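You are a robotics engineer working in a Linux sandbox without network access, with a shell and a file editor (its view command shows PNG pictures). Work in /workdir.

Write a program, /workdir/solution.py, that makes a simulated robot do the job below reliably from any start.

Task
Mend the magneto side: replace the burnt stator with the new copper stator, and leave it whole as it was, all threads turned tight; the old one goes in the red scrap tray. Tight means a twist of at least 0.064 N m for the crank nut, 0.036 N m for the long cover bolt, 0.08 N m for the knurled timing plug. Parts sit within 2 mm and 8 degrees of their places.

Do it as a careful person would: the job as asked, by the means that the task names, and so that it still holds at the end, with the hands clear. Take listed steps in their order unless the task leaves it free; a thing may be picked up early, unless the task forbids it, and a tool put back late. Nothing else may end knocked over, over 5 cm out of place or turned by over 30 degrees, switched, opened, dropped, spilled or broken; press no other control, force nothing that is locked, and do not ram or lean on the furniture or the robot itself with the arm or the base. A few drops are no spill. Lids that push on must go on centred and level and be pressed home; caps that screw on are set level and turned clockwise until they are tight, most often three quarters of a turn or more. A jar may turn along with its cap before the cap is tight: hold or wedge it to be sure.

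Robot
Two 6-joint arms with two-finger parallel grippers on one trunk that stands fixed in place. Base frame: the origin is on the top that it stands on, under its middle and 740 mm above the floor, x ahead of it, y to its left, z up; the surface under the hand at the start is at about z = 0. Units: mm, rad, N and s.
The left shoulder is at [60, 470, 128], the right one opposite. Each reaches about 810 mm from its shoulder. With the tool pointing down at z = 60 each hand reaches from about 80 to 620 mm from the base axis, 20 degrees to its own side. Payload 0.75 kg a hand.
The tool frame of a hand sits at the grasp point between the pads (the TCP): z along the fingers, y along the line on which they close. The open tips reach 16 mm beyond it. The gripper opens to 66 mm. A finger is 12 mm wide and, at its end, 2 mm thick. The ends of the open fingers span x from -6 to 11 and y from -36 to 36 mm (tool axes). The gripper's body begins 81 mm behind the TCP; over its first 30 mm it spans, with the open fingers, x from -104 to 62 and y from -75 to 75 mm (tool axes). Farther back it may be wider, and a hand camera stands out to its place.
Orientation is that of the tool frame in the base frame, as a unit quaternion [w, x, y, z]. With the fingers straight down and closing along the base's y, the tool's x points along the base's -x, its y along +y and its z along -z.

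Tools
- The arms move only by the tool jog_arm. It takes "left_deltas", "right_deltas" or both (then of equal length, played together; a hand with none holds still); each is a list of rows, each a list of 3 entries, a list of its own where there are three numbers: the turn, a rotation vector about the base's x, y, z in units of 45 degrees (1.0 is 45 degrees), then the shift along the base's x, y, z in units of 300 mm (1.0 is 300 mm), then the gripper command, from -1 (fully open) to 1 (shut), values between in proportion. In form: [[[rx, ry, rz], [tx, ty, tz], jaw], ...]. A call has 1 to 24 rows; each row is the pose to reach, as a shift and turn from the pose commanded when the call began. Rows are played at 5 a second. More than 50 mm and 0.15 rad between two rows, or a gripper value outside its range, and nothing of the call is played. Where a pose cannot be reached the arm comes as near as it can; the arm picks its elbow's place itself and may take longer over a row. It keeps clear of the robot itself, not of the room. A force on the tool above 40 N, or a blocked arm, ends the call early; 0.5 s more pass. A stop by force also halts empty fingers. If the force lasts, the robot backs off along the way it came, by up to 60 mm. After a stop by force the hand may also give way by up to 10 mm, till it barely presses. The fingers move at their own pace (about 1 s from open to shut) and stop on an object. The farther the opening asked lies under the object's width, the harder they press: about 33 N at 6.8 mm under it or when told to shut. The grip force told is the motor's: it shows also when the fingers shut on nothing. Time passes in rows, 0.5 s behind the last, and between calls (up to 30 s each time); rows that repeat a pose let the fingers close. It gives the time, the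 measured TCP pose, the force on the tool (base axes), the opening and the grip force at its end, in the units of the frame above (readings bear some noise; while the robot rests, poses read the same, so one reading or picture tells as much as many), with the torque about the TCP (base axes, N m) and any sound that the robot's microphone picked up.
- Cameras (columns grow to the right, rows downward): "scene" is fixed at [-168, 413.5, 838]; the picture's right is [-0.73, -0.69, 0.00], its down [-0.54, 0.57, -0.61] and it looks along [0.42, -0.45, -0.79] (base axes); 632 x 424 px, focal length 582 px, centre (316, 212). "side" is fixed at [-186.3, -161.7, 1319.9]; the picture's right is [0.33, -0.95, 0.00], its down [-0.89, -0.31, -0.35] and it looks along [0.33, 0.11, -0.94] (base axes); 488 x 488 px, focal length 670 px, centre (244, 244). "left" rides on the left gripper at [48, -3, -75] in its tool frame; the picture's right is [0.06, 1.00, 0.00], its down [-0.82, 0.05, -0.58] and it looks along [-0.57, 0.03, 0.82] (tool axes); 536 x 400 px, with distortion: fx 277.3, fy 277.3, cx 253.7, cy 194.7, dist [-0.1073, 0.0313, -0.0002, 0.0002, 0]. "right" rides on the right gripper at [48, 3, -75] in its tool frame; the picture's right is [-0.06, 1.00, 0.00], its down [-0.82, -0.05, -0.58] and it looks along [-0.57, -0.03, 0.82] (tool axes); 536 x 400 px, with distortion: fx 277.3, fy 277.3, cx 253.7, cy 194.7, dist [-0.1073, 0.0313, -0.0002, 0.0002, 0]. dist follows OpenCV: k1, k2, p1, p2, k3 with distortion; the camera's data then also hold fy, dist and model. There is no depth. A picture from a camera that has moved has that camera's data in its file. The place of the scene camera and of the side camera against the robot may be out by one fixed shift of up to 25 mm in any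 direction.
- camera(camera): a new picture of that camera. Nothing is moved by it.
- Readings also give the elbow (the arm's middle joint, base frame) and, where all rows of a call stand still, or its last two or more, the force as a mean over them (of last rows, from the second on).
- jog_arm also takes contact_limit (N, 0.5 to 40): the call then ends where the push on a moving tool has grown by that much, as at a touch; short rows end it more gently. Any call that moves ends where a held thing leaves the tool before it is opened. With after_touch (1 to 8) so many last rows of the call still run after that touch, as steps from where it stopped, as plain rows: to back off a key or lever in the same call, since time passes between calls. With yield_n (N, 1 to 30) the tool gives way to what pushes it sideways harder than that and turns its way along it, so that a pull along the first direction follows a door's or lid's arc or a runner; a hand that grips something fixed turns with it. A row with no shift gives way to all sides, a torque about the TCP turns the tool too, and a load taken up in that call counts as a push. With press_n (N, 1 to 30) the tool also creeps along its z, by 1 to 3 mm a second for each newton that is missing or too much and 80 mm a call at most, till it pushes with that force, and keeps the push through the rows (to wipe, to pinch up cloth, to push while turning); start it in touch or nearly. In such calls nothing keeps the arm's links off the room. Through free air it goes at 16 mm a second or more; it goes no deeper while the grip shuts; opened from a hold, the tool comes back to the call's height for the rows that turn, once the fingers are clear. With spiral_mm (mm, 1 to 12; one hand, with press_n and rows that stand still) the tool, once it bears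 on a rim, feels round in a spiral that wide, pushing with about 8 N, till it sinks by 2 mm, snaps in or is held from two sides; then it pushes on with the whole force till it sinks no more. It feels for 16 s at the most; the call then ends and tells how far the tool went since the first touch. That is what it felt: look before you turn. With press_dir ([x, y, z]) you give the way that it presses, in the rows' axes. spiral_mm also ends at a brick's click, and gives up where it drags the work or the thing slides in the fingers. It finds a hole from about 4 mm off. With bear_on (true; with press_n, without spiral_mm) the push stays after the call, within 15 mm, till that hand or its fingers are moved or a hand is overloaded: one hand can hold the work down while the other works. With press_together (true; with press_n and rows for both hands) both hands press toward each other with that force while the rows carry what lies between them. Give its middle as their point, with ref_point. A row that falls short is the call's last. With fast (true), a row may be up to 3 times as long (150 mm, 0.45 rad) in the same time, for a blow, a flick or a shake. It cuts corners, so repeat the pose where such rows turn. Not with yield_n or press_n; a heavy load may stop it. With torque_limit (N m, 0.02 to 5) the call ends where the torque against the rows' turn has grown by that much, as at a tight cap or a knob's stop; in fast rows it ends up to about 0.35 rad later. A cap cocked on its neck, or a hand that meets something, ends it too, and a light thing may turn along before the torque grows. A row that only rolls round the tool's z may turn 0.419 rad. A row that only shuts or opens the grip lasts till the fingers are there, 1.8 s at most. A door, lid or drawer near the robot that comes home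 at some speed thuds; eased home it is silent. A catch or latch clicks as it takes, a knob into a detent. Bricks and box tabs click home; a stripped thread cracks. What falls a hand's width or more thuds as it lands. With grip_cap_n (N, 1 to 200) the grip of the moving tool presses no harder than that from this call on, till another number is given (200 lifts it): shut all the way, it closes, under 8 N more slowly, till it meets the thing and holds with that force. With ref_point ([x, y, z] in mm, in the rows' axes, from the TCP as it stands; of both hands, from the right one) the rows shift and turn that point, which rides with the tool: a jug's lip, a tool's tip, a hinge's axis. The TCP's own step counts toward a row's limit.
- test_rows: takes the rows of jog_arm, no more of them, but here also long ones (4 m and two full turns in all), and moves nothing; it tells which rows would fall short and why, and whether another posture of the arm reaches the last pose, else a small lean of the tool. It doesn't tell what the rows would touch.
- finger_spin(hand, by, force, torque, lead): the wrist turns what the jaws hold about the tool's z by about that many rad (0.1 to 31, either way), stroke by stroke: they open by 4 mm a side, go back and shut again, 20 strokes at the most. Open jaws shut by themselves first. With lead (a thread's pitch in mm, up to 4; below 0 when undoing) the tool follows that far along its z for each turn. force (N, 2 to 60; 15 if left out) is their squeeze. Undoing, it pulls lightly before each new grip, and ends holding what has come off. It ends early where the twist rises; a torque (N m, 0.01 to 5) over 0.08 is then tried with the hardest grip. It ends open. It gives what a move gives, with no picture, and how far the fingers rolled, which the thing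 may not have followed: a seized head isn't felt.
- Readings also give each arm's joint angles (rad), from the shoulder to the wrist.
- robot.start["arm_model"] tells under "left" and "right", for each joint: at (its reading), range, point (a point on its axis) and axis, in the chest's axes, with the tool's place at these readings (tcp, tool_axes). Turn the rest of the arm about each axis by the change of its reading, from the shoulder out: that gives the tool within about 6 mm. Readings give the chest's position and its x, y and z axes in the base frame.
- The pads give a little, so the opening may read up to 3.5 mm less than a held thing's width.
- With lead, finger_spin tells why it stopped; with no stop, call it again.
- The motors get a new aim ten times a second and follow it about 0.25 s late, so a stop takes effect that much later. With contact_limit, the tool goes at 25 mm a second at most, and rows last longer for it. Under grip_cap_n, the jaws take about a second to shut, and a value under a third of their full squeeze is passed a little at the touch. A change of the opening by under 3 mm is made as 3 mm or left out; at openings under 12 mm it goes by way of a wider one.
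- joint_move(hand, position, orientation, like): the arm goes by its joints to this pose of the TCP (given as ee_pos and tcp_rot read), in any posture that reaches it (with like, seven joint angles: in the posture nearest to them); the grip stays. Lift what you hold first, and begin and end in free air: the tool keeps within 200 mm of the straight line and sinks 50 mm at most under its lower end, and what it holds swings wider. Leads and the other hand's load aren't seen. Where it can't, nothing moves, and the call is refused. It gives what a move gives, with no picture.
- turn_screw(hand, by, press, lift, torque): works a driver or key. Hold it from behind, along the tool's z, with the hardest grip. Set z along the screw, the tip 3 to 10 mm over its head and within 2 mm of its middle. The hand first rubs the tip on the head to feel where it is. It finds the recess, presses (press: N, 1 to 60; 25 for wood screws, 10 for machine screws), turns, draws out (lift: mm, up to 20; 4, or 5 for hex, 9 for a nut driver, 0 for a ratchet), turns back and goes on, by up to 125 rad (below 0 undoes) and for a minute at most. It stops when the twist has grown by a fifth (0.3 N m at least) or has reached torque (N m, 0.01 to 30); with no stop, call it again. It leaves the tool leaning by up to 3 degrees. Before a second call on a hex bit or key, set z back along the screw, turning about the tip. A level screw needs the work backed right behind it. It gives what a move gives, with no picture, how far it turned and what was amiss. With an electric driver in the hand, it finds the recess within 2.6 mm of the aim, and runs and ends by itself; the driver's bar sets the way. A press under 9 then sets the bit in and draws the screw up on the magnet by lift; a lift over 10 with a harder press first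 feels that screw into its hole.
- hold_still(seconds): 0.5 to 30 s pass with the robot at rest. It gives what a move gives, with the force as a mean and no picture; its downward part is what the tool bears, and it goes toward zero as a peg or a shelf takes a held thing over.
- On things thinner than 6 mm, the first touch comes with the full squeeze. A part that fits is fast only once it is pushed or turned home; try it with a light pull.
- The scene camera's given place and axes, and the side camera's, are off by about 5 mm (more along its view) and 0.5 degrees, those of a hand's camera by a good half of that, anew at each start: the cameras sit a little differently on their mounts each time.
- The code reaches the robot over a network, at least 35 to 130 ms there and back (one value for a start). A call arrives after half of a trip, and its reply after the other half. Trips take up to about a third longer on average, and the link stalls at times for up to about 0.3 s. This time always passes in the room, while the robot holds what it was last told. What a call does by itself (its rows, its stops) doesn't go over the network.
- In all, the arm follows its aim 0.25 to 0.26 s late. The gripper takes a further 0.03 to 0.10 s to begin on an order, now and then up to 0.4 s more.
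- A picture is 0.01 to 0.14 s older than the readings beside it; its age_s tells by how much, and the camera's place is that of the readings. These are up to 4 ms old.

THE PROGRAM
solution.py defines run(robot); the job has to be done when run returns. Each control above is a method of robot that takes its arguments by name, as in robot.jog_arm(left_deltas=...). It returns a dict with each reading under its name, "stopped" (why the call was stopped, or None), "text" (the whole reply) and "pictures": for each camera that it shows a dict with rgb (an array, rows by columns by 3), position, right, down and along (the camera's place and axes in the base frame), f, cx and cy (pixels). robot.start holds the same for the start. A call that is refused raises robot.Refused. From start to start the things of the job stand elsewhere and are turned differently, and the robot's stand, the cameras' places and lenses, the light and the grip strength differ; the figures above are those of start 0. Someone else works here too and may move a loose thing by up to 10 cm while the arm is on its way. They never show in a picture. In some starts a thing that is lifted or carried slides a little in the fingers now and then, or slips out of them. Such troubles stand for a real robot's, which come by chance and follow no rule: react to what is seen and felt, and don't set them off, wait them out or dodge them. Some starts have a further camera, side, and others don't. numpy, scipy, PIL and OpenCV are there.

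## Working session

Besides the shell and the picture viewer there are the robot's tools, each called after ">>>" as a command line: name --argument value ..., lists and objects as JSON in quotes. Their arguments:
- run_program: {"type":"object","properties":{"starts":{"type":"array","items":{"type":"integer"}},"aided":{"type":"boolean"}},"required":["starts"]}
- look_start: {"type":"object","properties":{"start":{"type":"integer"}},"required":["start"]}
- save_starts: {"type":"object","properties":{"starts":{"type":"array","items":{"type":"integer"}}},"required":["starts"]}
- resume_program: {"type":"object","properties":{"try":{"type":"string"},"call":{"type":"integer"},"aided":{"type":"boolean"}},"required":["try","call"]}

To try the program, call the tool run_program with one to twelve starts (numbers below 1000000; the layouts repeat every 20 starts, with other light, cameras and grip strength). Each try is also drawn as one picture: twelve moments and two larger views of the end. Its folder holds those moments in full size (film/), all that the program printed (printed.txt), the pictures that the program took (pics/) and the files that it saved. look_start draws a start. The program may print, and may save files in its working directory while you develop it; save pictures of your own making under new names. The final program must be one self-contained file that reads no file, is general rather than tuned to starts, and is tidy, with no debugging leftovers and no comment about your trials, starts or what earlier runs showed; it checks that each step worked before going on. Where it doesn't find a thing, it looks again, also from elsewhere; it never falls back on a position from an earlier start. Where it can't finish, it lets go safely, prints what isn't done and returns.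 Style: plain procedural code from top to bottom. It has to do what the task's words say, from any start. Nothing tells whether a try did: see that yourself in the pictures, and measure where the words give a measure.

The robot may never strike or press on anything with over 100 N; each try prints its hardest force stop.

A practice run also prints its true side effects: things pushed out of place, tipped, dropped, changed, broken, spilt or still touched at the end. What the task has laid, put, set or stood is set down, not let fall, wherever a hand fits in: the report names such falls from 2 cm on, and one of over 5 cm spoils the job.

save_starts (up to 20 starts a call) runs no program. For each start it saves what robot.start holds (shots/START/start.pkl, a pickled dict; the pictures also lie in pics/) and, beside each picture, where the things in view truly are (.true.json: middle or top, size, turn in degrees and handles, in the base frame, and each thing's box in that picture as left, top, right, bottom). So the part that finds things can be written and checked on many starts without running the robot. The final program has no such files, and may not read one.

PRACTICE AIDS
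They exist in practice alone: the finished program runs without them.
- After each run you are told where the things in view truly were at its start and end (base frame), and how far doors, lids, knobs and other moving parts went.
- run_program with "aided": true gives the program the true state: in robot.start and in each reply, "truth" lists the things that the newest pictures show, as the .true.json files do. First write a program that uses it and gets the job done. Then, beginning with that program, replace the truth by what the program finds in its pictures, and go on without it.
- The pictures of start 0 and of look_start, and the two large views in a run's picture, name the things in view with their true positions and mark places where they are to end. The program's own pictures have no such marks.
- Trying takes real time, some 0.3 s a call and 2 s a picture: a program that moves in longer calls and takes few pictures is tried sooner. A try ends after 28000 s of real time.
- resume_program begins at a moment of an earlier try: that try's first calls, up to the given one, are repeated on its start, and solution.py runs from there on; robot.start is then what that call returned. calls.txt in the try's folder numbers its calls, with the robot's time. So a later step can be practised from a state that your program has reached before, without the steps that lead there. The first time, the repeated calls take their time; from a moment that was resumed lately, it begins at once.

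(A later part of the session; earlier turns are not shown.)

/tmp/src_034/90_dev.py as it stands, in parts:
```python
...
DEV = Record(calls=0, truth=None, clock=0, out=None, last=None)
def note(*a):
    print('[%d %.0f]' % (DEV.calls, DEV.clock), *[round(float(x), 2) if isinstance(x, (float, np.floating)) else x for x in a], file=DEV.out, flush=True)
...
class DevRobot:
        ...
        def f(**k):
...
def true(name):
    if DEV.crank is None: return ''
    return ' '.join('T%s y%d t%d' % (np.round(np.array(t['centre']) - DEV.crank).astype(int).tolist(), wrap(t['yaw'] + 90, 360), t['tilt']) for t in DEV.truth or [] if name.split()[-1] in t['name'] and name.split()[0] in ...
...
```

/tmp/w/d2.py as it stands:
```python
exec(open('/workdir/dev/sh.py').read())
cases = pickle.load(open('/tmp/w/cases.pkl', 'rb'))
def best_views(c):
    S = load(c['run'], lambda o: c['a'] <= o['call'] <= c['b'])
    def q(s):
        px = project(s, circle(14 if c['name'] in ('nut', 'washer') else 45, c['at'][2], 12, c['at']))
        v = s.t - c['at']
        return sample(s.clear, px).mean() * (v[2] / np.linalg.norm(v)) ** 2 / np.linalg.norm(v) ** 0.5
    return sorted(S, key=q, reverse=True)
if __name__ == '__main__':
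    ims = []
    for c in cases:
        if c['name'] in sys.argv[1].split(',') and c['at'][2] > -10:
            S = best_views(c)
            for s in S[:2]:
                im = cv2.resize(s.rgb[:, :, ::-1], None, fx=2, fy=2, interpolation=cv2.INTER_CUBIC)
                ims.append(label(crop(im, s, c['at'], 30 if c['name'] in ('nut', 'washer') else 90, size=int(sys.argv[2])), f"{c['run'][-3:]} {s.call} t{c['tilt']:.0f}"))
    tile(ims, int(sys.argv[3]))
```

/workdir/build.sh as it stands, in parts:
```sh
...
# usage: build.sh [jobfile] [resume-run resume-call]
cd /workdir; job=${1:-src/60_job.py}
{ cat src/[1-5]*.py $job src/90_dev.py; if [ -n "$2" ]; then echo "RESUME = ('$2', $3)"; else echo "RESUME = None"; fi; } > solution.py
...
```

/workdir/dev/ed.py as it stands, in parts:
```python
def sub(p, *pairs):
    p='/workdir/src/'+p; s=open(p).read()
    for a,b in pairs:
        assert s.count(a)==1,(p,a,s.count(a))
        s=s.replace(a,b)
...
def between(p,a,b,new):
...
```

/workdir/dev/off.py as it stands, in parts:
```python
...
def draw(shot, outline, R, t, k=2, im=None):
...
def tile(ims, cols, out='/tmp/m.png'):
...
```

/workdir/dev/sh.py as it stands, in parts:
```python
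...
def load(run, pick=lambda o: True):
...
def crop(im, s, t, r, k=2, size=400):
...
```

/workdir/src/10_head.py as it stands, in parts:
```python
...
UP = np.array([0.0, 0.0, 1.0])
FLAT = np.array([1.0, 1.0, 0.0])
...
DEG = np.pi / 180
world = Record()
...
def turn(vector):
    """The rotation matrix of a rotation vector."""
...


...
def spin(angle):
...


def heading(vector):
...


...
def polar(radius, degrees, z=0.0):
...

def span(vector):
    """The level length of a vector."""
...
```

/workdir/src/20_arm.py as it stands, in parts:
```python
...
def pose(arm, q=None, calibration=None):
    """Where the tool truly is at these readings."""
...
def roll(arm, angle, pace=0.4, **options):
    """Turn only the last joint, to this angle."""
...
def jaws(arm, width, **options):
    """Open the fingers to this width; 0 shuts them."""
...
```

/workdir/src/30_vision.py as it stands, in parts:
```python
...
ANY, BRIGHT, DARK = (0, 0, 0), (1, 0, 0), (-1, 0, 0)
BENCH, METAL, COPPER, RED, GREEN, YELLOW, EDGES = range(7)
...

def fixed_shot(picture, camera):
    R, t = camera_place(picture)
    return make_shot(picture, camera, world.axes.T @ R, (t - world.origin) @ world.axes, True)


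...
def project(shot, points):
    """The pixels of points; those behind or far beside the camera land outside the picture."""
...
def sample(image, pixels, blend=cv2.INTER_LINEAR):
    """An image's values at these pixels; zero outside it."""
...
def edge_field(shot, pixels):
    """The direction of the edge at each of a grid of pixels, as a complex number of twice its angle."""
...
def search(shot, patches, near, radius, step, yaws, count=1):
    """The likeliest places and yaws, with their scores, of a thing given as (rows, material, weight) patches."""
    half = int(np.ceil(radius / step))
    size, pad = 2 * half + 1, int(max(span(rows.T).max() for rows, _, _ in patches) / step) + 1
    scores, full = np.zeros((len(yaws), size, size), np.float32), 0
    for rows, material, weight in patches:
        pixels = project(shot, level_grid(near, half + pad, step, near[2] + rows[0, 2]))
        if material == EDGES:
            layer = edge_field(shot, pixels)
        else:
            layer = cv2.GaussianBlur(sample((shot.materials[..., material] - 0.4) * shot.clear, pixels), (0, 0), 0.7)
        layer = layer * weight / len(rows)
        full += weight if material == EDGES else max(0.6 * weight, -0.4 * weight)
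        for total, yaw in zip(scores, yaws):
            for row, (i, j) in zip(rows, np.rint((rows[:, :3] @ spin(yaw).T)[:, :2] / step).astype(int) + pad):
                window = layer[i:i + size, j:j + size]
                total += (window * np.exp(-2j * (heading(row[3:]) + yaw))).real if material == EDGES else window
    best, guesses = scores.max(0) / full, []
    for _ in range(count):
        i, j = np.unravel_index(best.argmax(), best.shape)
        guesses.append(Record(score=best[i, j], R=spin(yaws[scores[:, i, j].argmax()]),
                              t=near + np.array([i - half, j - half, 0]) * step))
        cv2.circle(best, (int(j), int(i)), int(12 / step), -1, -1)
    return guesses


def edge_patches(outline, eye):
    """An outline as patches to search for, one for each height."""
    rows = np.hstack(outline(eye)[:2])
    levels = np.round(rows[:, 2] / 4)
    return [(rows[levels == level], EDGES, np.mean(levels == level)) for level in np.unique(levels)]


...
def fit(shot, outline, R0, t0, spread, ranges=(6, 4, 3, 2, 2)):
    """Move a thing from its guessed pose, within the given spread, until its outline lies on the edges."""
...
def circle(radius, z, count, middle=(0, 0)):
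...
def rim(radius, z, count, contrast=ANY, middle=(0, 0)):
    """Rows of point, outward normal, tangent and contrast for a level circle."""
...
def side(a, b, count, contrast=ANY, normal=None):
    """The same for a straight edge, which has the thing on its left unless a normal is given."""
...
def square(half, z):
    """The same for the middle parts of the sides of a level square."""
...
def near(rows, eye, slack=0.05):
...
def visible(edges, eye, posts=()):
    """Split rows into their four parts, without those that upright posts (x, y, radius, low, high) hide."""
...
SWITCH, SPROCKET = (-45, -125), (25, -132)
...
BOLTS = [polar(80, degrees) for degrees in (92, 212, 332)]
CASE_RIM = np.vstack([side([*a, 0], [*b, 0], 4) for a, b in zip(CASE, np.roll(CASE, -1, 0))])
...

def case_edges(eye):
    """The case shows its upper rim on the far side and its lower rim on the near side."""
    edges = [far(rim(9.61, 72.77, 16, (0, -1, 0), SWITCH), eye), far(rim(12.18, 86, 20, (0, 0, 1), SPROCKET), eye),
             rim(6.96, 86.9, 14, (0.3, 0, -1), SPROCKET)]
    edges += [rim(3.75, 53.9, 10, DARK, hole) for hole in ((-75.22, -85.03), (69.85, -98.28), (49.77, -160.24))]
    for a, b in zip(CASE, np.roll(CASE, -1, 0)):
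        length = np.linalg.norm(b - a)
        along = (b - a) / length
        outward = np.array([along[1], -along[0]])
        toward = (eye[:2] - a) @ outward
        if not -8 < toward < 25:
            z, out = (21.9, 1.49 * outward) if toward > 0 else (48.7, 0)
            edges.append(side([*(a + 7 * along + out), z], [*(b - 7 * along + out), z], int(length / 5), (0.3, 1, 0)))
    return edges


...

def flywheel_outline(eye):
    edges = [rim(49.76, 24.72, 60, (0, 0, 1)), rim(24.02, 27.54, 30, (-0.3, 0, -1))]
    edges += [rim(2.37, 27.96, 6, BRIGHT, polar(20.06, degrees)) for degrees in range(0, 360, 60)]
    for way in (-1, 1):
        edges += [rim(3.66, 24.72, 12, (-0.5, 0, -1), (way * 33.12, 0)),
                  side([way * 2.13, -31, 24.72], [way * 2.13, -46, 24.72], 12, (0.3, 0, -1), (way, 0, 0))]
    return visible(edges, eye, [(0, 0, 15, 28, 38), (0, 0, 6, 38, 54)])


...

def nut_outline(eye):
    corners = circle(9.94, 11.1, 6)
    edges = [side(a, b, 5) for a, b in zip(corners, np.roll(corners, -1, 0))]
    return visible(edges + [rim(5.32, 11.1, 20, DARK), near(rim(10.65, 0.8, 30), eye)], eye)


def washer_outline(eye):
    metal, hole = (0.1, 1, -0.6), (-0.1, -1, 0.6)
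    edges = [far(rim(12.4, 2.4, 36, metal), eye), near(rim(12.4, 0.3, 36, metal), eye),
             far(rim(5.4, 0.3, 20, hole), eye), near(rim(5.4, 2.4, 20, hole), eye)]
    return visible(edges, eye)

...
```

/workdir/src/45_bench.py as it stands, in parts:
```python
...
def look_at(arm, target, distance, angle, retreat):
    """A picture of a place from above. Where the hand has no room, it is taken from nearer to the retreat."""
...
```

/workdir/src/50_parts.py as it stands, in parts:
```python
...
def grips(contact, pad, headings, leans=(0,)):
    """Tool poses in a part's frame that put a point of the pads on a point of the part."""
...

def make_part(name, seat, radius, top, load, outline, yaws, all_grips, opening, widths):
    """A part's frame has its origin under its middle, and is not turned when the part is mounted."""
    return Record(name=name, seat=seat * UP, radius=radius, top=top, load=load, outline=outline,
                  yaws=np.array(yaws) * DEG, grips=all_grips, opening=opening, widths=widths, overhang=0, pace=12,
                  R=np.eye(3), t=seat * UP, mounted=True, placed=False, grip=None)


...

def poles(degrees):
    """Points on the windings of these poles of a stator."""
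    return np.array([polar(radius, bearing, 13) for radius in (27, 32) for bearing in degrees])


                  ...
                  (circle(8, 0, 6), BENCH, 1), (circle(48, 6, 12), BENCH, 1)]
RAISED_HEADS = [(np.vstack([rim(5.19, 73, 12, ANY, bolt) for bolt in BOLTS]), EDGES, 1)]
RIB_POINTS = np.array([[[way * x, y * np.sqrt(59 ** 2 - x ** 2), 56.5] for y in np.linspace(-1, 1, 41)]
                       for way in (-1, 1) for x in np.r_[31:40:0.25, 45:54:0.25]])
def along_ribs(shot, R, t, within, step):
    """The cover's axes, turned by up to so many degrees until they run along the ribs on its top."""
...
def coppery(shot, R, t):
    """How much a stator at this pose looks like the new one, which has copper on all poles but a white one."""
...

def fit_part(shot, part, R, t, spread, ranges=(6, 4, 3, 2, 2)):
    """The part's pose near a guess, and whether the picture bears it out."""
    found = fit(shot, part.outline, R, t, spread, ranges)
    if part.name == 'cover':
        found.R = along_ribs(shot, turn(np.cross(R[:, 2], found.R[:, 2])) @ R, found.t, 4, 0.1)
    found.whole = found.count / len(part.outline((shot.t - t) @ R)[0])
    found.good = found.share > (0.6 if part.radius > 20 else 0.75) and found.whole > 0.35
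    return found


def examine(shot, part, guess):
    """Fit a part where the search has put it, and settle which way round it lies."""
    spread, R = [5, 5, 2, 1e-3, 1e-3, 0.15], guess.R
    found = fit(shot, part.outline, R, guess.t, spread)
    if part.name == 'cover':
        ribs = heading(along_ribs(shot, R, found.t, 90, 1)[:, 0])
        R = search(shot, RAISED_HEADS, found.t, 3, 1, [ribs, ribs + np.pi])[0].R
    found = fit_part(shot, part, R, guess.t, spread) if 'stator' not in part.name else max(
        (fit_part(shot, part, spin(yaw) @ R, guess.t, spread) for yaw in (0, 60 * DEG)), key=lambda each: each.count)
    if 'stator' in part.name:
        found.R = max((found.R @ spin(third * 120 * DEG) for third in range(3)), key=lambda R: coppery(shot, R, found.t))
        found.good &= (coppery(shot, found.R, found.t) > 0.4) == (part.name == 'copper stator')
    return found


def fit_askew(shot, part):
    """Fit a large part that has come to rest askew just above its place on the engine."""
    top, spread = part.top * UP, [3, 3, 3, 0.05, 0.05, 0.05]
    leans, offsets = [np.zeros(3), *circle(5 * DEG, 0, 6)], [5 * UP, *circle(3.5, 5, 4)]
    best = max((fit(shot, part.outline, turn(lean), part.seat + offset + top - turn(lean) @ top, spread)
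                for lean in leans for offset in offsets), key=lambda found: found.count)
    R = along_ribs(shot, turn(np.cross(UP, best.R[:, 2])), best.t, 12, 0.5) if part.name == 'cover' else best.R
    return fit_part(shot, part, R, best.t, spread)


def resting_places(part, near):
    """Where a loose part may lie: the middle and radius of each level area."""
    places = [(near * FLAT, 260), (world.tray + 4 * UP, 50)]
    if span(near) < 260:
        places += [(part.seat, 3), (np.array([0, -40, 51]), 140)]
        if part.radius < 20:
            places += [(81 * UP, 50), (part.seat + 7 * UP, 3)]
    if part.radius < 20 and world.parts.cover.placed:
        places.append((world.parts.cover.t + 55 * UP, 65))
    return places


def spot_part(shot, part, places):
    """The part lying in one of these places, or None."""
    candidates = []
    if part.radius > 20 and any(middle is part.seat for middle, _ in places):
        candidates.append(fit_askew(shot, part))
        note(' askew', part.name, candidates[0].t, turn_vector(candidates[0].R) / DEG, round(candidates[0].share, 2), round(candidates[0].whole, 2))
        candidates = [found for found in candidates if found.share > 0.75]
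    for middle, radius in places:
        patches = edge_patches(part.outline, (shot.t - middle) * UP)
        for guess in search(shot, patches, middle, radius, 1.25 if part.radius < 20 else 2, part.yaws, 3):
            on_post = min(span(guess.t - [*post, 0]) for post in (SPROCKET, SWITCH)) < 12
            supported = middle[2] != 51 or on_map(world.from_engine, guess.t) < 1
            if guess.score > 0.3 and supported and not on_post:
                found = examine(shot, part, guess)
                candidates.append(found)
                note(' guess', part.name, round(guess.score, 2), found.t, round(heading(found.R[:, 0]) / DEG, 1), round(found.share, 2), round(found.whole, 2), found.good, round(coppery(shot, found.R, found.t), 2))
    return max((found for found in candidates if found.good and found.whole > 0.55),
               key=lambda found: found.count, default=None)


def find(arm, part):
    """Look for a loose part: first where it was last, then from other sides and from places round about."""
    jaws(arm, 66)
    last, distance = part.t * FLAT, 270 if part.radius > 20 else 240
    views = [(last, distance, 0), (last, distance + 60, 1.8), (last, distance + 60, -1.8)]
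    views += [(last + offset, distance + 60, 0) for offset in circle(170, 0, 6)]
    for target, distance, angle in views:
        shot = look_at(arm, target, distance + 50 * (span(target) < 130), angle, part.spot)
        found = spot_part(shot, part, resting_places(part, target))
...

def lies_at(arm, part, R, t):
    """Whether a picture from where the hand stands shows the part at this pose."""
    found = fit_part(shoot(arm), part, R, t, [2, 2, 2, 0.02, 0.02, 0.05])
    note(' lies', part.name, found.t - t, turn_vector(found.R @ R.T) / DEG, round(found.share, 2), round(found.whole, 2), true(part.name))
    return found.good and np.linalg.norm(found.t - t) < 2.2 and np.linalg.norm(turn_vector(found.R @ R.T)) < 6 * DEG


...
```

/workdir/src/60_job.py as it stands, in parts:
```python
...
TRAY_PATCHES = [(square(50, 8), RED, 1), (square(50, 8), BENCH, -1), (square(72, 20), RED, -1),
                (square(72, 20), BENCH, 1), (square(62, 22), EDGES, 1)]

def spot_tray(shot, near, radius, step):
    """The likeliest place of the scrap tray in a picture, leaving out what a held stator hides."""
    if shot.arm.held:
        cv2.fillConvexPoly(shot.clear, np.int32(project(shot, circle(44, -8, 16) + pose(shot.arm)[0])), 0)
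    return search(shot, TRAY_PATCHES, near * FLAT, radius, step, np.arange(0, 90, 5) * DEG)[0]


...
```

View /tmp/m.png

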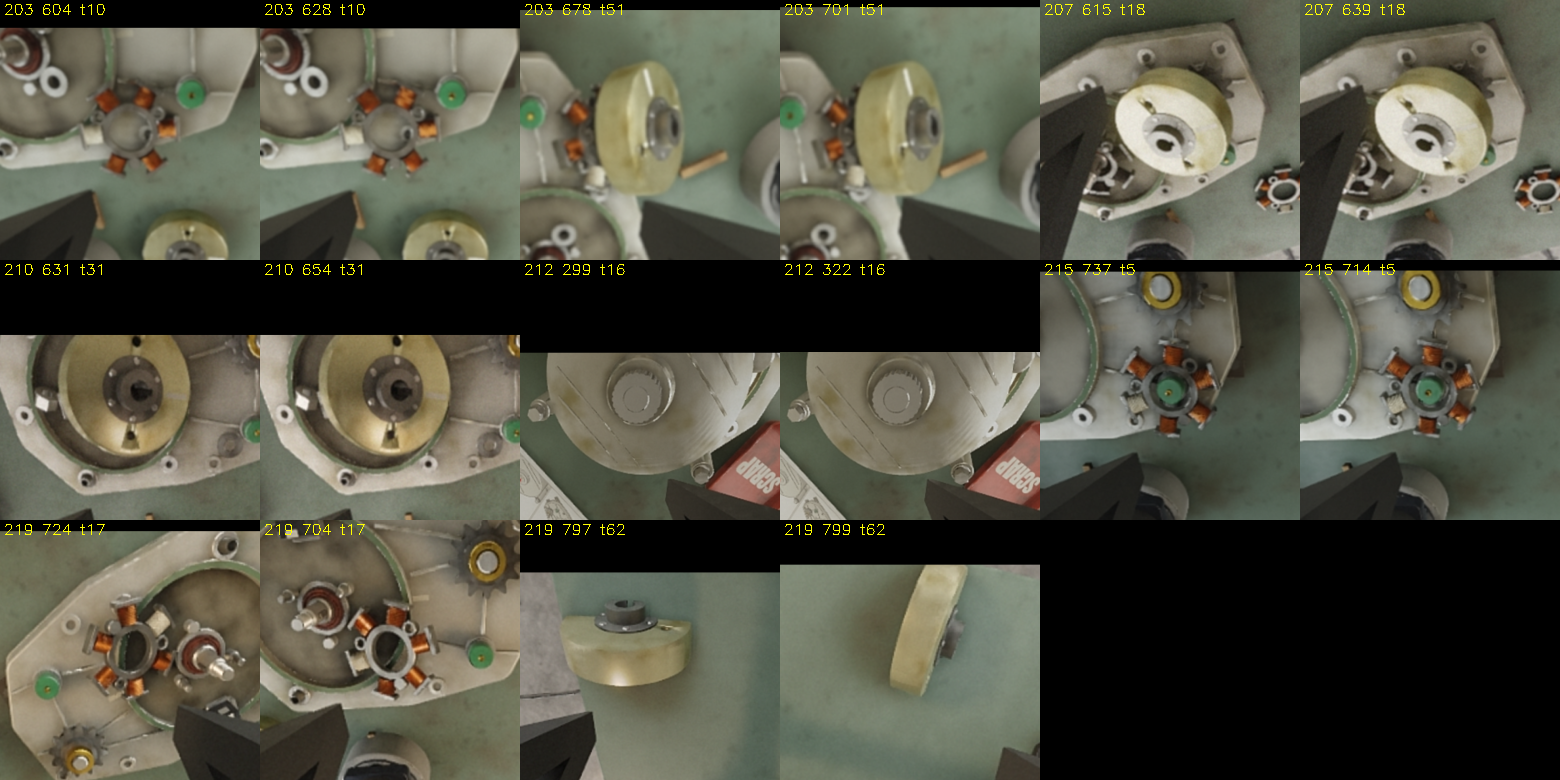

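```bash
cd /workdir; cp -r src /tmp/src_039; cat dev/ed.py; cat > /tmp/w/e1.py <<'E'
exec(open('/workdir/dev/ed.py').read())
sub('src/30_vision.py',
('''        layer = layer * weight / len(rows)
        full += weight if material == EDGES else max(0.6 * weight, -0.4 * weight)
        for total, yaw in zip(scores, yaws):
            for row, (i, j) in zip(rows, np.rint((rows[:, :3] @ spin(yaw).T)[:, :2] / step).astype(int) + pad):
                window = layer[i:i + size, j:j + size]
                total += (window * np.exp(-2j * (heading(row[3:]) + yaw))).real if material == EDGES else window
''', '''        layers = [np.float32(layer.real * weight / len(rows)) for layer in layers]
        full += weight if material == EDGES else max(0.6 * weight, -0.4 * weight)
        for total, yaw in zip(scores, yaws):
            cells = np.rint((rows[:, :3] @ spin(yaw).T)[:, :2] / step).astype(int) + pad
            ways = np.rint((rows[:, -1] + yaw) / np.pi * len(layers)).astype(int) % len(layers)
            for (i, j), way in zip(cells, ways):
                total += layers[way][i:i + size, j:j + size]
'''),
('''            layer = edge_field(shot, pixels)
        else:
            layer = cv2.GaussianBlur(sample((shot.materials[..., material] - 0.4) * shot.clear, pixels), (0, 0), 0.7)
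''', '''            layers = edge_field(shot, pixels) * np.exp(-2j * np.pi * np.arange(12) / 12)[:, None, None]
        else:
            layers = [cv2.GaussianBlur(sample((shot.materials[..., material] - 0.4) * shot.clear, pixels), (0, 0), 0.7)]
'''),
('''def edge_patches(outline, eye):
    """An outline as patches to search for, one for each height."""
    rows = np.hstack(outline(eye)[:2])
''', '''def edge_patches(outline, R=np.eye(3)):
    """An outline, turned so and seen from above, as patches of points and edge directions: one for each height."""
    points, _, tangents, _ = (rows @ R.T for rows in outline(250 * UP @ R))
    rows = np.c_[points, heading(tangents.T) + np.pi / 2][np.abs(tangents[:, 2]) < 0.8]
'''),
('''def nut_outline(eye):
    corners = circle(9.94, 11.1, 6)
    edges = [side(a, b, 5) for a, b in zip(corners, np.roll(corners, -1, 0))]
    return visible(edges + [rim(5.32, 11.1, 20, DARK), near(rim(10.65, 0.8, 30), eye)], eye)
''', '''def nut_outline(eye):
    """The nut is known from all sides, since it tumbles if it falls."""
    corners, flange, above = circle(9.94, 11.1, 6), rim(10.65, 0.8, 30), eye[2] / np.linalg.norm(eye)
    hexagon = np.vstack([side(a, b, 5) for a, b in zip(corners, np.roll(corners, -1, 0))])
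    edges = [hexagon if above > 0.1 else near(hexagon, eye, -0.4 * above), flange if above < -0.1 else near(flange, eye)]
    if abs(above) > 0.3:
        edges.append(rim(5.32, 11.1 * (above > 0), 20, DARK))
    if abs(above) < 0.7:
        edges += [near(side(corner, corner - 8 * UP, 5, ANY, corner * FLAT / 10), eye, -0.3) for corner in corners]
    return visible(edges, eye)
'''),
('''def fixed_shot(''', '''def without(shot, *outlines):
    """A picture in which these convex outlines are not looked at."""
    clear = shot.clear.copy()
    for points in outlines:
        cv2.fillConvexPoly(clear, np.int32(project(shot, points)), 0)
    return Record(**{**vars(shot), 'clear': clear})


def fixed_shot('''),
('''def case_edges(eye):''', '''def beyond_case(points):
    """How far points lie outside the case's outline; below zero within it."""
    return (points @ CASE_RIM[:, 3:6].T - (CASE_RIM[:, :3] * CASE_RIM[:, 3:6]).sum(1)).max(-1)


def case_edges(eye):'''),
('''def flywheel_outline(eye):''', '''def loose_heads_outline(eye):
    return visible([rim(5.19, 73, 12, ANY, bolt) for bolt in BOLTS], eye)


def flywheel_outline(eye):'''))
sub('src/60_job.py',
('''    if shot.arm.held:
        cv2.fillConvexPoly(shot.clear, np.int32(project(shot, circle(44, -8, 16) + pose(shot.arm)[0])), 0)
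''', '''    if shot.arm.held:
        shot = without(shot, circle(44, -8, 16) + pose(shot.arm)[0])
'''),
('''(square(62, 22), EDGES, 1)]''', '''*edge_patches(lambda eye: visible([square(62, 22)], eye))]'''))
E
python /tmp/w/e1.py; python - <<'E'
import pickle
with open('/workdir/runs/039_start200/rec.pkl','rb') as f: s=pickle.load(f)[2]
print(s['arm_model']['left']['range'], s['arm_model']['right']['range'])
E
```

```text
def sub(p, *pairs):
    p='/workdir/src/'+p; s=open(p).read()
    for a,b in pairs:
        assert s.count(a)==1,(p,a,s.count(a))
        s=s.replace(a,b)
    open(p,'w').write(s)
def between(p,a,b,new):
    p='/workdir/src/'+p; s=open(p).read(); i=s.index(a); j=s.index(b,i) if b else len(s); open(p,'w').write(s[:i]+new+s[j:])
[[-3.05433, 3.05433], [-1.81514, 1.22173], [0.0, 0.0], [0.03491, 3.10669], [-3.05433, 3.05433], [-1.8326, 2.19911], [-3.05433, 3.05433]] [[-3.05433, 3.05433], [-1.81514, 1.22173], [0.0, 0.0], [0.03491, 3.10669], [-3.05433, 3.05433], [-1.8326, 2.19911], [-3.05433, 3.05433]]Traceback (most recent call last):
  File "/tmp/w/e1.py", line 2, in <module>
    sub('src/30_vision.py',
    ~~~^^^^^^^^^^^^^^^^^^^^
    ('''        layer = layer * weight / len(rows)
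    ^^^^^^^^^^^^^^^^^^^^^^^^^^^^^^^^^^^^^^^^^^^^^^
    ...<61 lines>...
    
    
    def flywheel_outline(eye):'''))
    ^^^^^^^^^^^^^^^^^^^^^^^^^^^^^^^
  File "<string>", line 2, in sub
FileNotFoundError: [Errno 2] No such file or directory: '/workdir/src/src/30_vision.py'
```

```bash
cd /workdir; sed -i "s#'src/#'#g" /tmp/w/e1.py; python /tmp/w/e1.py; cat > /tmp/w/e2.py <<'E'
exec(open('/workdir/dev/ed.py').read())
between('50_parts.py', 'def make_part(', 'def poles(', '''def attitudes(tilts, spins=(0,)):
    """Ways in which a fallen part may lie, but for the direction of its tilt."""
    return [turn([tilt * DEG, 0, 0]) @ spin(degrees * DEG) for tilt in tilts for degrees in spins]


def make_part(name, seat, radius, top, outline, yaws, falls, all_grips, opening, widths, load=0):
    """A part's frame has its origin under its middle, and is not turned when the part is mounted."""
    return Record(name=name, seat=seat * UP, radius=radius, top=top, small=radius < 20, outline=outline,
                  yaws=np.array(yaws) * DEG, falls=falls, grips=all_grips, opening=opening, widths=widths, load=load,
                  overhang=0, pace=12, R=np.eye(3), t=seat * UP, mounted=True, placed=False, grip=None)


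def make_parts():
    any_way, sixths = range(0, 360, 15), range(30, 360, 60)
    stator_grips = [grip for lug in (60, 180, 300)
                    for grip in grips(polar(2.7, lug, 9), (3, 0, 11.5), (lug, lug + 180), (-10, -5, 0, 5, 10))]
    stator = (58.5, 40, 15, stator_outline, range(0, 120, 5), attitudes((10, 24), range(0, 60, 10)),
              stator_grips, 66, (53, 60), 1)
    parts = Record(
        cover=make_part('cover', 60, 90, 79, cover_outline, [0], attitudes((6, 14, 22)),
                        grips(75 * UP, (2, 0, 10), any_way), 46, (26, 31.5), 4),
        nut=make_part('nut', 97, 11, 11, nut_outline, range(0, 60, 10), attitudes((10, 97), (0, 30)) + attitudes([172]),
                      grips(7 * UP, (2, 0, 11.5), sixths, (-12, 0, 12)), 32, (15, 19.5)),
        washer=make_part('washer', 94, 13, 3, washer_outline, [0], attitudes((5, 27)),
                         grips(1.5 * UP, (3, 0, 15), any_way, (-27, -10, 0, 10, 27)), 36, (20.5, 25)),
        flywheel=make_part('flywheel', 56, 50, 38, flywheel_outline, range(0, 360, 10), attitudes((8, 20, 34, 50)),
                           grips(33 * UP, (3, 0, 12), sixths, (-12, 0, 12)), 44, (26.5, 31), 3),
        burnt=make_part('burnt stator', *stator), copper=make_part('copper stator', *stator))
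    parts.copper.mounted = False
    # The loose bolts hang out below the cover, and leave the mouths of their threads only under a slow pull.
    parts.cover.overhang, parts.cover.pace = 10, 0.6
    return parts


def hang(part, R):
    """How far a part that is so turned reaches below its origin."""
    return part.radius * span(R[:, 2]) + part.top * max(-R[2, 2], 0)


def on_bench(pose_):
    """Whether a part with this pose stands level on the bench."""
    return pose_.t[2] < 10 and pose_.R[2, 2] > np.cos(4 * DEG)


''')
sub('50_parts.py', ('''RAISED_HEADS = [(np.vstack([rim(5.19, 73, 12, ANY, bolt) for bolt in BOLTS]), EDGES, 1)]
''', ''))
between('50_parts.py', 'def fit_part(', 'def fit_askew(', '''def fit_part(shot, part, R, t, spread, ranges=(6, 4, 3, 2, 2)):
    """The part's pose near a guess, and whether the picture bears it out."""
    found = fit(shot, part.outline, R, t, spread, ranges)
    if part.name == 'cover':
        found.R = along_ribs(shot, turn(np.cross(R[:, 2], found.R[:, 2])) @ R, found.t, 4, 0.1)
    found.whole = found.count / len(part.outline((shot.t - t) @ R)[0])
    found.good = found.share > (0.75 if part.small else 0.6) and found.whole > 0.35
    return found


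def examine(shot, part, guess, spread):
    """Fit a part where the search has put it, and settle which way round it lies."""
    found = fit(shot, part.outline, guess.R, guess.t, spread)
    R, t = turn(np.cross(guess.R[:, 2], found.R[:, 2])) @ guess.R, found.t
    if part.name == 'cover':
        R = along_ribs(shot, R, t, 90, 1)
        R = max(R, R @ spin(np.pi), key=lambda R: search(shot, edge_patches(loose_heads_outline, R), t, 3, 1, [0])[0].score)
    elif not part.small:
        R = max((found.R @ spin(yaw) for yaw in part.yaws),
                key=lambda R: fit(shot, part.outline, R, t, spread, (3, 2)).count)
    found = fit_part(shot, part, R, t, spread)
    if 'stator' in part.name:
        found.R = max((found.R @ spin(third * 120 * DEG) for third in range(3)), key=lambda R: coppery(shot, R, found.t))
        found.good &= (coppery(shot, found.R, found.t) > 0.4) == (part.name == 'copper stator')
    return found


''')
between('50_parts.py', 'def resting_places(', 'def lies_at(', '''def resting_places(part, near):
    """Where a loose part may lie: the middle and radius of each level area."""
    places = [(near * FLAT, 260), (world.tray + 4 * UP, 50)]
    if span(near) < 260:
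        places += [(part.seat, 3), (np.array([0, -40, 50.5]), 140)]
        places += [(82.5 * UP, 50), (part.seat + 7 * UP, 3)] if part.small else [(np.array([0, -40, 66]), 140)]
    if part.small and world.parts.cover.placed:
        places.append((world.parts.cover.t + 55 * UP, 65))
    return places


def spot_part(shot, part, places, fallen=False):
    """The part lying in one of these places, level or else as if it had fallen there. None if it is not seen."""
    guesses, candidates = [], []
    for middle, radius in places:
        view = shot
        if part.small:
            view = without(shot, circle(14, 86, 12, SPROCKET), circle(11, 72, 12, SWITCH),
                           *[CASE_RIM[:, :3] + 50 * UP] * int(middle[2] < 10))
        for R in part.falls if fallen else [np.eye(3)]:
            yaws = np.arange(0, 360, 15) * DEG if fallen else part.yaws
            for guess in search(view, edge_patches(part.outline, R), middle + hang(part, R) * UP, radius,
                                1.25 if part.small else 2 + fallen, yaws, 2):
                guess.R = guess.R @ R
                if guess.score > 0.3 and (middle[2] > 10 or beyond_case(guess.t) > 0):
                    guesses.append(guess)
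    for guess in sorted(guesses, key=lambda guess: -guess.score)[:10]:
        found = examine(shot, part, guess, [5, 5, 2 if part.small else 8] + [0.1] * 3 if fallen else [5, 5, 2, 1e-3, 1e-3, 0.15])
        candidates.append(found)
        note(' guess', part.name, round(guess.score, 2), found.t, round(heading(found.R[:, 0]) / DEG, 1), 't', round(np.arccos(min(1, found.R[2, 2])) / DEG), round(found.share, 2), round(found.whole, 2), found.count, found.good)
    return max((found for found in candidates if found.good and found.whole > 0.55),
               key=lambda found: found.count, default=None)


def find(arm, part):
    """Look for a loose part: first where it was last, then from other sides and from places round about."""
    jaws(arm, 66)
    last, distance = part.t * FLAT, 240 if part.small else 270
    views = [(last, distance, 0), (last, distance + 60, 1.8), (last, distance + 60, -1.8)]
    views += [(last + offset, distance + 60, 0) for offset in circle(170, 0, 6)]
    for target, distance, angle in views:
        shot = look_at(arm, target, distance + 50 * (span(target) < 130), angle, part.spot)
        found = spot_part(shot, part, resting_places(part, target))
        if found:
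            part.R, part.t = found.R, found.t
            note('found', part.name, part.t, round(heading(part.R[:, 0]) / DEG, 1), true(part.name))
            return True
    return False


''')
E
python /tmp/w/e2.py
cat > /tmp/w/d3.py <<'E'
exec(open('/tmp/w/d2.py').read().split("if __name__")[0])
world.parts = make_parts(); world.tray = np.array([0, 260., 0]); quiet = open('/dev/null', 'w')
for c in cases:
    if c['name'] in sys.argv[1].split(',') and c['at'][2] > -10:
        part = [p for p in vars(world.parts).values() if p.name == c['name']][0]
        print('==', c['run'], c['name'], c['at'], c['tilt'])
        S = best_views(c)
        for s in S[:int(sys.argv[2])] + S[-1:]:
            DEV.out = sys.stdout if len(sys.argv) > 3 else quiet
            out = []
            for fallen in (False, True):
                t0 = time.time(); f = spot_part(s, part, resting_places(part, c['at'] + [30, 30, 0]), fallen)
                if f:
                    centre = f.t + f.R @ ([0, 0, part.top / 2] if part.name != 'cover' else [-1, 9, 34])
                    out.append(f"{centre - c['at']} t{np.arccos(min(1, f.R[2, 2])) / DEG:.0f} {f.share:.2f} {f.whole:.2f} ({time.time() - t0:.0f}s)")
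                else: out.append(f'- ({time.time() - t0:.0f}s)')
            print('  ', s.call, ' | '.join(out))
E
(python /tmp/w/d3.py nut,washer 2 > /tmp/w/o1.txt 2>&1 & python /tmp/w/d3.py "flywheel,copper stator,cover" 2 > /tmp/w/o2.txt 2>&1; wait); head -70 /tmp/w/o1.txt; head -40 /tmp/w/o2.txt
```

```text
== 040_start200 nut [11. 40. 88.] 180.0
   361 - (0s) | [-0.21  1.72 -1.6 ] t165 1.00 1.00 (2s)
   364 - (0s) | [0.98 0.62 0.84] t176 0.92 0.92 (2s)
   367 - (0s) | [-36.71 -18.46 -28.59] t170 0.81 0.76 (2s)
== 040_start202 nut [-85.  81.   6.] 180.0
   385 - (0s) | [-1.72 -0.85 -0.9 ] t174 0.98 0.98 (2s)
   382 - (0s) | [-1.26 -0.89 -0.66] t177 0.95 0.95 (2s)
   393 - (0s) | [-0.78 -2.49  0.16] t179 0.98 0.98 (2s)
== 040_start203 nut [-43. -36.  60.] 97.0
   325 - (0s) | - (2s)
   325 - (0s) | - (2s)
== 040_start203 washer [ 24. -53.  57.] 152.0
   484 - (0s) | - (1s)
   459 - (0s) | - (1s)
   482 - (0s) | - (1s)
== 040_start205 nut [-251.  172.    9.] 102.0
   361 - (0s) | [-0.06 -1.27  1.82] t100 0.82 0.82 (2s)
   346 - (0s) | [-0.08 -1.02  2.91] t98 0.85 0.85 (2s)
   379 - (0s) | - (2s)
== 040_start207 nut [ 55. -89.  58.] 165.0
   363 - (0s) | [ 3.8  87.17  6.45] t91 0.82 0.82 (2s)
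   363 - (0s) | [ 3.8  87.17  6.45] t91 0.82 0.82 (2s)
== 040_start207 washer [  1. -55.  52.] 0.0
   511 - (0s) | - (1s)
   538 - (0s) | - (1s)
   555 - (0s) | - (1s)
== 040_start210 nut [-55.  -1.  60.] 90.0
   378 - (0s) | - (2s)
   376 - (0s) | [ 2.31 -0.81  1.48] t101 0.86 0.88 (2s)
   376 - (0s) | [ 2.31 -0.81  1.48] t101 0.86 0.88 (2s)
== 040_start210 washer [-24. -22.  85.] 6.0
   524 - (0s) | - (1s)
   526 [-1.28  1.26 -3.3 ] t0 0.82 0.82 (0s) | [-1.16  0.89 -2.38] t2 0.79 0.80 (1s)
   519 - (0s) | - (1s)
== 040_start215 nut [-24.  93.  56.] 180.0
   435 - (0s) | [-0.01  0.28 -2.18] t171 1.00 1.00 (2s)
   410 - (0s) | [ 0.86  0.34 -1.57] t171 1.00 1.00 (2s)
   447 - (0s) | - (2s)
== 040_start215 washer [-95. 104.   2.] 0.0
   508 [ 0.   -1.09 -2.51] t0 1.00 1.00 (0s) | [-0.07 -0.87 -1.97] t2 1.00 1.00 (1s)
   508 [ 0.   -1.09 -2.51] t0 1.00 1.00 (0s) | [-0.07 -0.87 -1.97] t2 1.00 1.00 (1s)
== 040_start215 washer [-27.  29.  84.] 0.0
   571 - (0s) | - (1s)
   594 - (0s) | - (1s)
   606 - (0s) | - (1s)
== 040_start216 nut [-57. -10.  59.] 102.0
   371 [-12.67  51.65   1.28] t0 0.79 0.78 (0s) | [ 0.73  9.72 27.86] t100 0.80 0.80 (2s)
   365 - (0s) | [-3.84  1.54  4.34] t79 0.87 0.69 (2s)
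   368 - (0s) | - (2s)
== 040_start219 nut [41. 84. 56.] 0.0
   389 - (0s) | - (2s)
   389 - (0s) | - (2s)
== 040_start219 washer [76. 90.  2.] 0.0
   451 [-0.09 -2.   -2.22] t0 1.00 1.00 (0s) | [-0.35 -0.85  0.05] t8 1.00 1.00 (1s)
   451 [-0.09 -2.   -2.22] t0 1.00 1.00 (0s) | [-0.35 -0.85  0.05] t8 1.00 1.00 (1s)
== 039_start211 washer [ 25. -51.  57.] 154
   440 - (0s) | - (1s)
   414 - (0s) | - (1s)
   460 - (0s) | - (1s)
== 040_start203 copper stator [-68. -73.  64.] 10.0
   604 - (1s) | [-2.01  0.95 -4.18] t29 0.62 0.62 (7s)
   628 - (1s) | [ 0.69 -0.67  3.95] t13 0.60 0.60 (7s)
   616 - (0s) | - (4s)
== 040_start203 flywheel [-123.  -67.   50.] 51.0
   678 - (3s) | - (5s)
   701 - (2s) | [-1.4   1.23 -3.37] t51 0.61 0.59 (5s)
   686 - (0s) | - (2s)
== 040_start207 flywheel [ 13. -97.  91.] 18.0
   615 - (1s) | - (5s)
   639 - (1s) | - (5s)
   618 - (0s) | - (2s)
== 040_start210 flywheel [  4. -27.  92.] 31.0
   631 - (2s) | [ 0.65  0.36 -1.14] t30 0.90 0.79 (5s)
   654 - (2s) | [ 0.97  0.37 -1.22] t31 0.89 0.78 (5s)
   661 - (0s) | - (3s)
== 040_start212 cover [ 45. -14. 103.] 16.0
   299 - (2s) | [-0.43 -0.08  1.32] t16 0.95 0.68 (7s)
   322 - (1s) | [-0.36 -0.1   1.81] t16 1.00 0.71 (7s)
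   319 - (0s) | - (1s)
== 040_start215 copper stator [ -48. -123.   60.] 5.0
   737 [-0.37  1.04 -2.85] t0 0.78 0.78 (1s) | [ 0.09  0.57 -1.05] t3 0.77 0.77 (7s)
   714 [-0.66  1.37 -3.21] t0 0.77 0.77 (1s) | [0.33 0.5  0.21] t5 0.81 0.81 (7s)
   752 - (0s) | - (4s)
== 040_start219 copper stator [-36. -52.  67.] 17.0
   724 - (1s) | [ 0.05  0.18 -2.42] t16 0.73 0.73 (7s)
   704 - (1s) | [-0.84 -0.2  -0.31] t17 0.93 0.93 (7s)
   742 - (0s) | - (7s)
== 040_start219 flywheel [-237.  226.    5.] 62.0
   797 - (0s) | - (1s)
   799 - (1s) | - (4s)
   820 - (0s) | - (1s)
```

```bash
cd /workdir; cat > /tmp/w/d4.py <<'E'
exec(open('/tmp/w/d2.py').read().split("if __name__")[0])
world.parts = make_parts(); world.tray = np.array([0, 260., 0]); quiet = open('/dev/null', 'w')
ims = []
for run, name, call_ in eval(sys.argv[1]):
    c = [c for c in cases if c['run'].endswith(str(run)) and name in c['name'] and c['a'] <= call_ <= c['b']][0]
    part = [p for p in vars(world.parts).values() if p.name == c['name']][0]
    s = load(c['run'], lambda o: o['call'] == call_)[0]
    seen = []; _e = examine
    def examine(*a, **k): f = _e(*a, **k); seen.append(f); return f
    DEV.out = quiet; spot_part(s, part, resting_places(part, c['at'] + [30, 30, 0]), True); examine = _e
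    near_ = [f for f in seen if np.linalg.norm(f.t + f.R[:, 2] * part.top / 2 - c['at']) < 20]
    f = max(near_ or seen, key=lambda f: f.count)
    print(run, name, len(near_), [round(x.share, 2) for x in near_], f.t + f.R[:, 2] * part.top / 2 - c['at'], round(np.arccos(min(1, f.R[2, 2])) / DEG), c['tilt'], round(f.share, 2), round(f.whole, 2))
    ims.append(crop(draw(s, part.outline, f.R, f.t, 3), s, c['at'], part.radius * 1.3, 3, 400))
tile(ims, 4)
E
python /tmp/w/d4.py "[(207,'fly',615),(203,'fly',678),(203,'copper',604),(219,'copper',724)]" | head
```

```text
207 fly 8 [np.float64(0.49), np.float64(0.48), np.float64(0.27), np.float64(0.26), np.float64(0.3), np.float64(0.32), np.float64(0.42), np.float64(0.24)] [ 1.6  -1.64  4.68] 15 18.0 0.49 0.48
203 fly 0 [] [143.3  238.46  -4.81] 33 51.0 0.34 0.34
203 copper 10 [np.float64(0.59), np.float64(0.62), np.float64(0.6), np.float64(0.6), np.float64(0.61), np.float64(0.61), np.float64(0.6), np.float64(0.61), np.float64(0.59), np.float64(0.62)] [-2.01  0.95 -4.18] 29 10.0 0.62 0.62
219 copper 10 [np.float64(0.73), np.float64(0.72), np.float64(0.73), np.float64(0.72), np.float64(0.72), np.float64(0.73), np.float64(0.73), np.float64(0.73), np.float64(0.72), np.float64(0.72)] [ 0.05  0.18 -2.42] 16 17.0 0.73 0.73
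```

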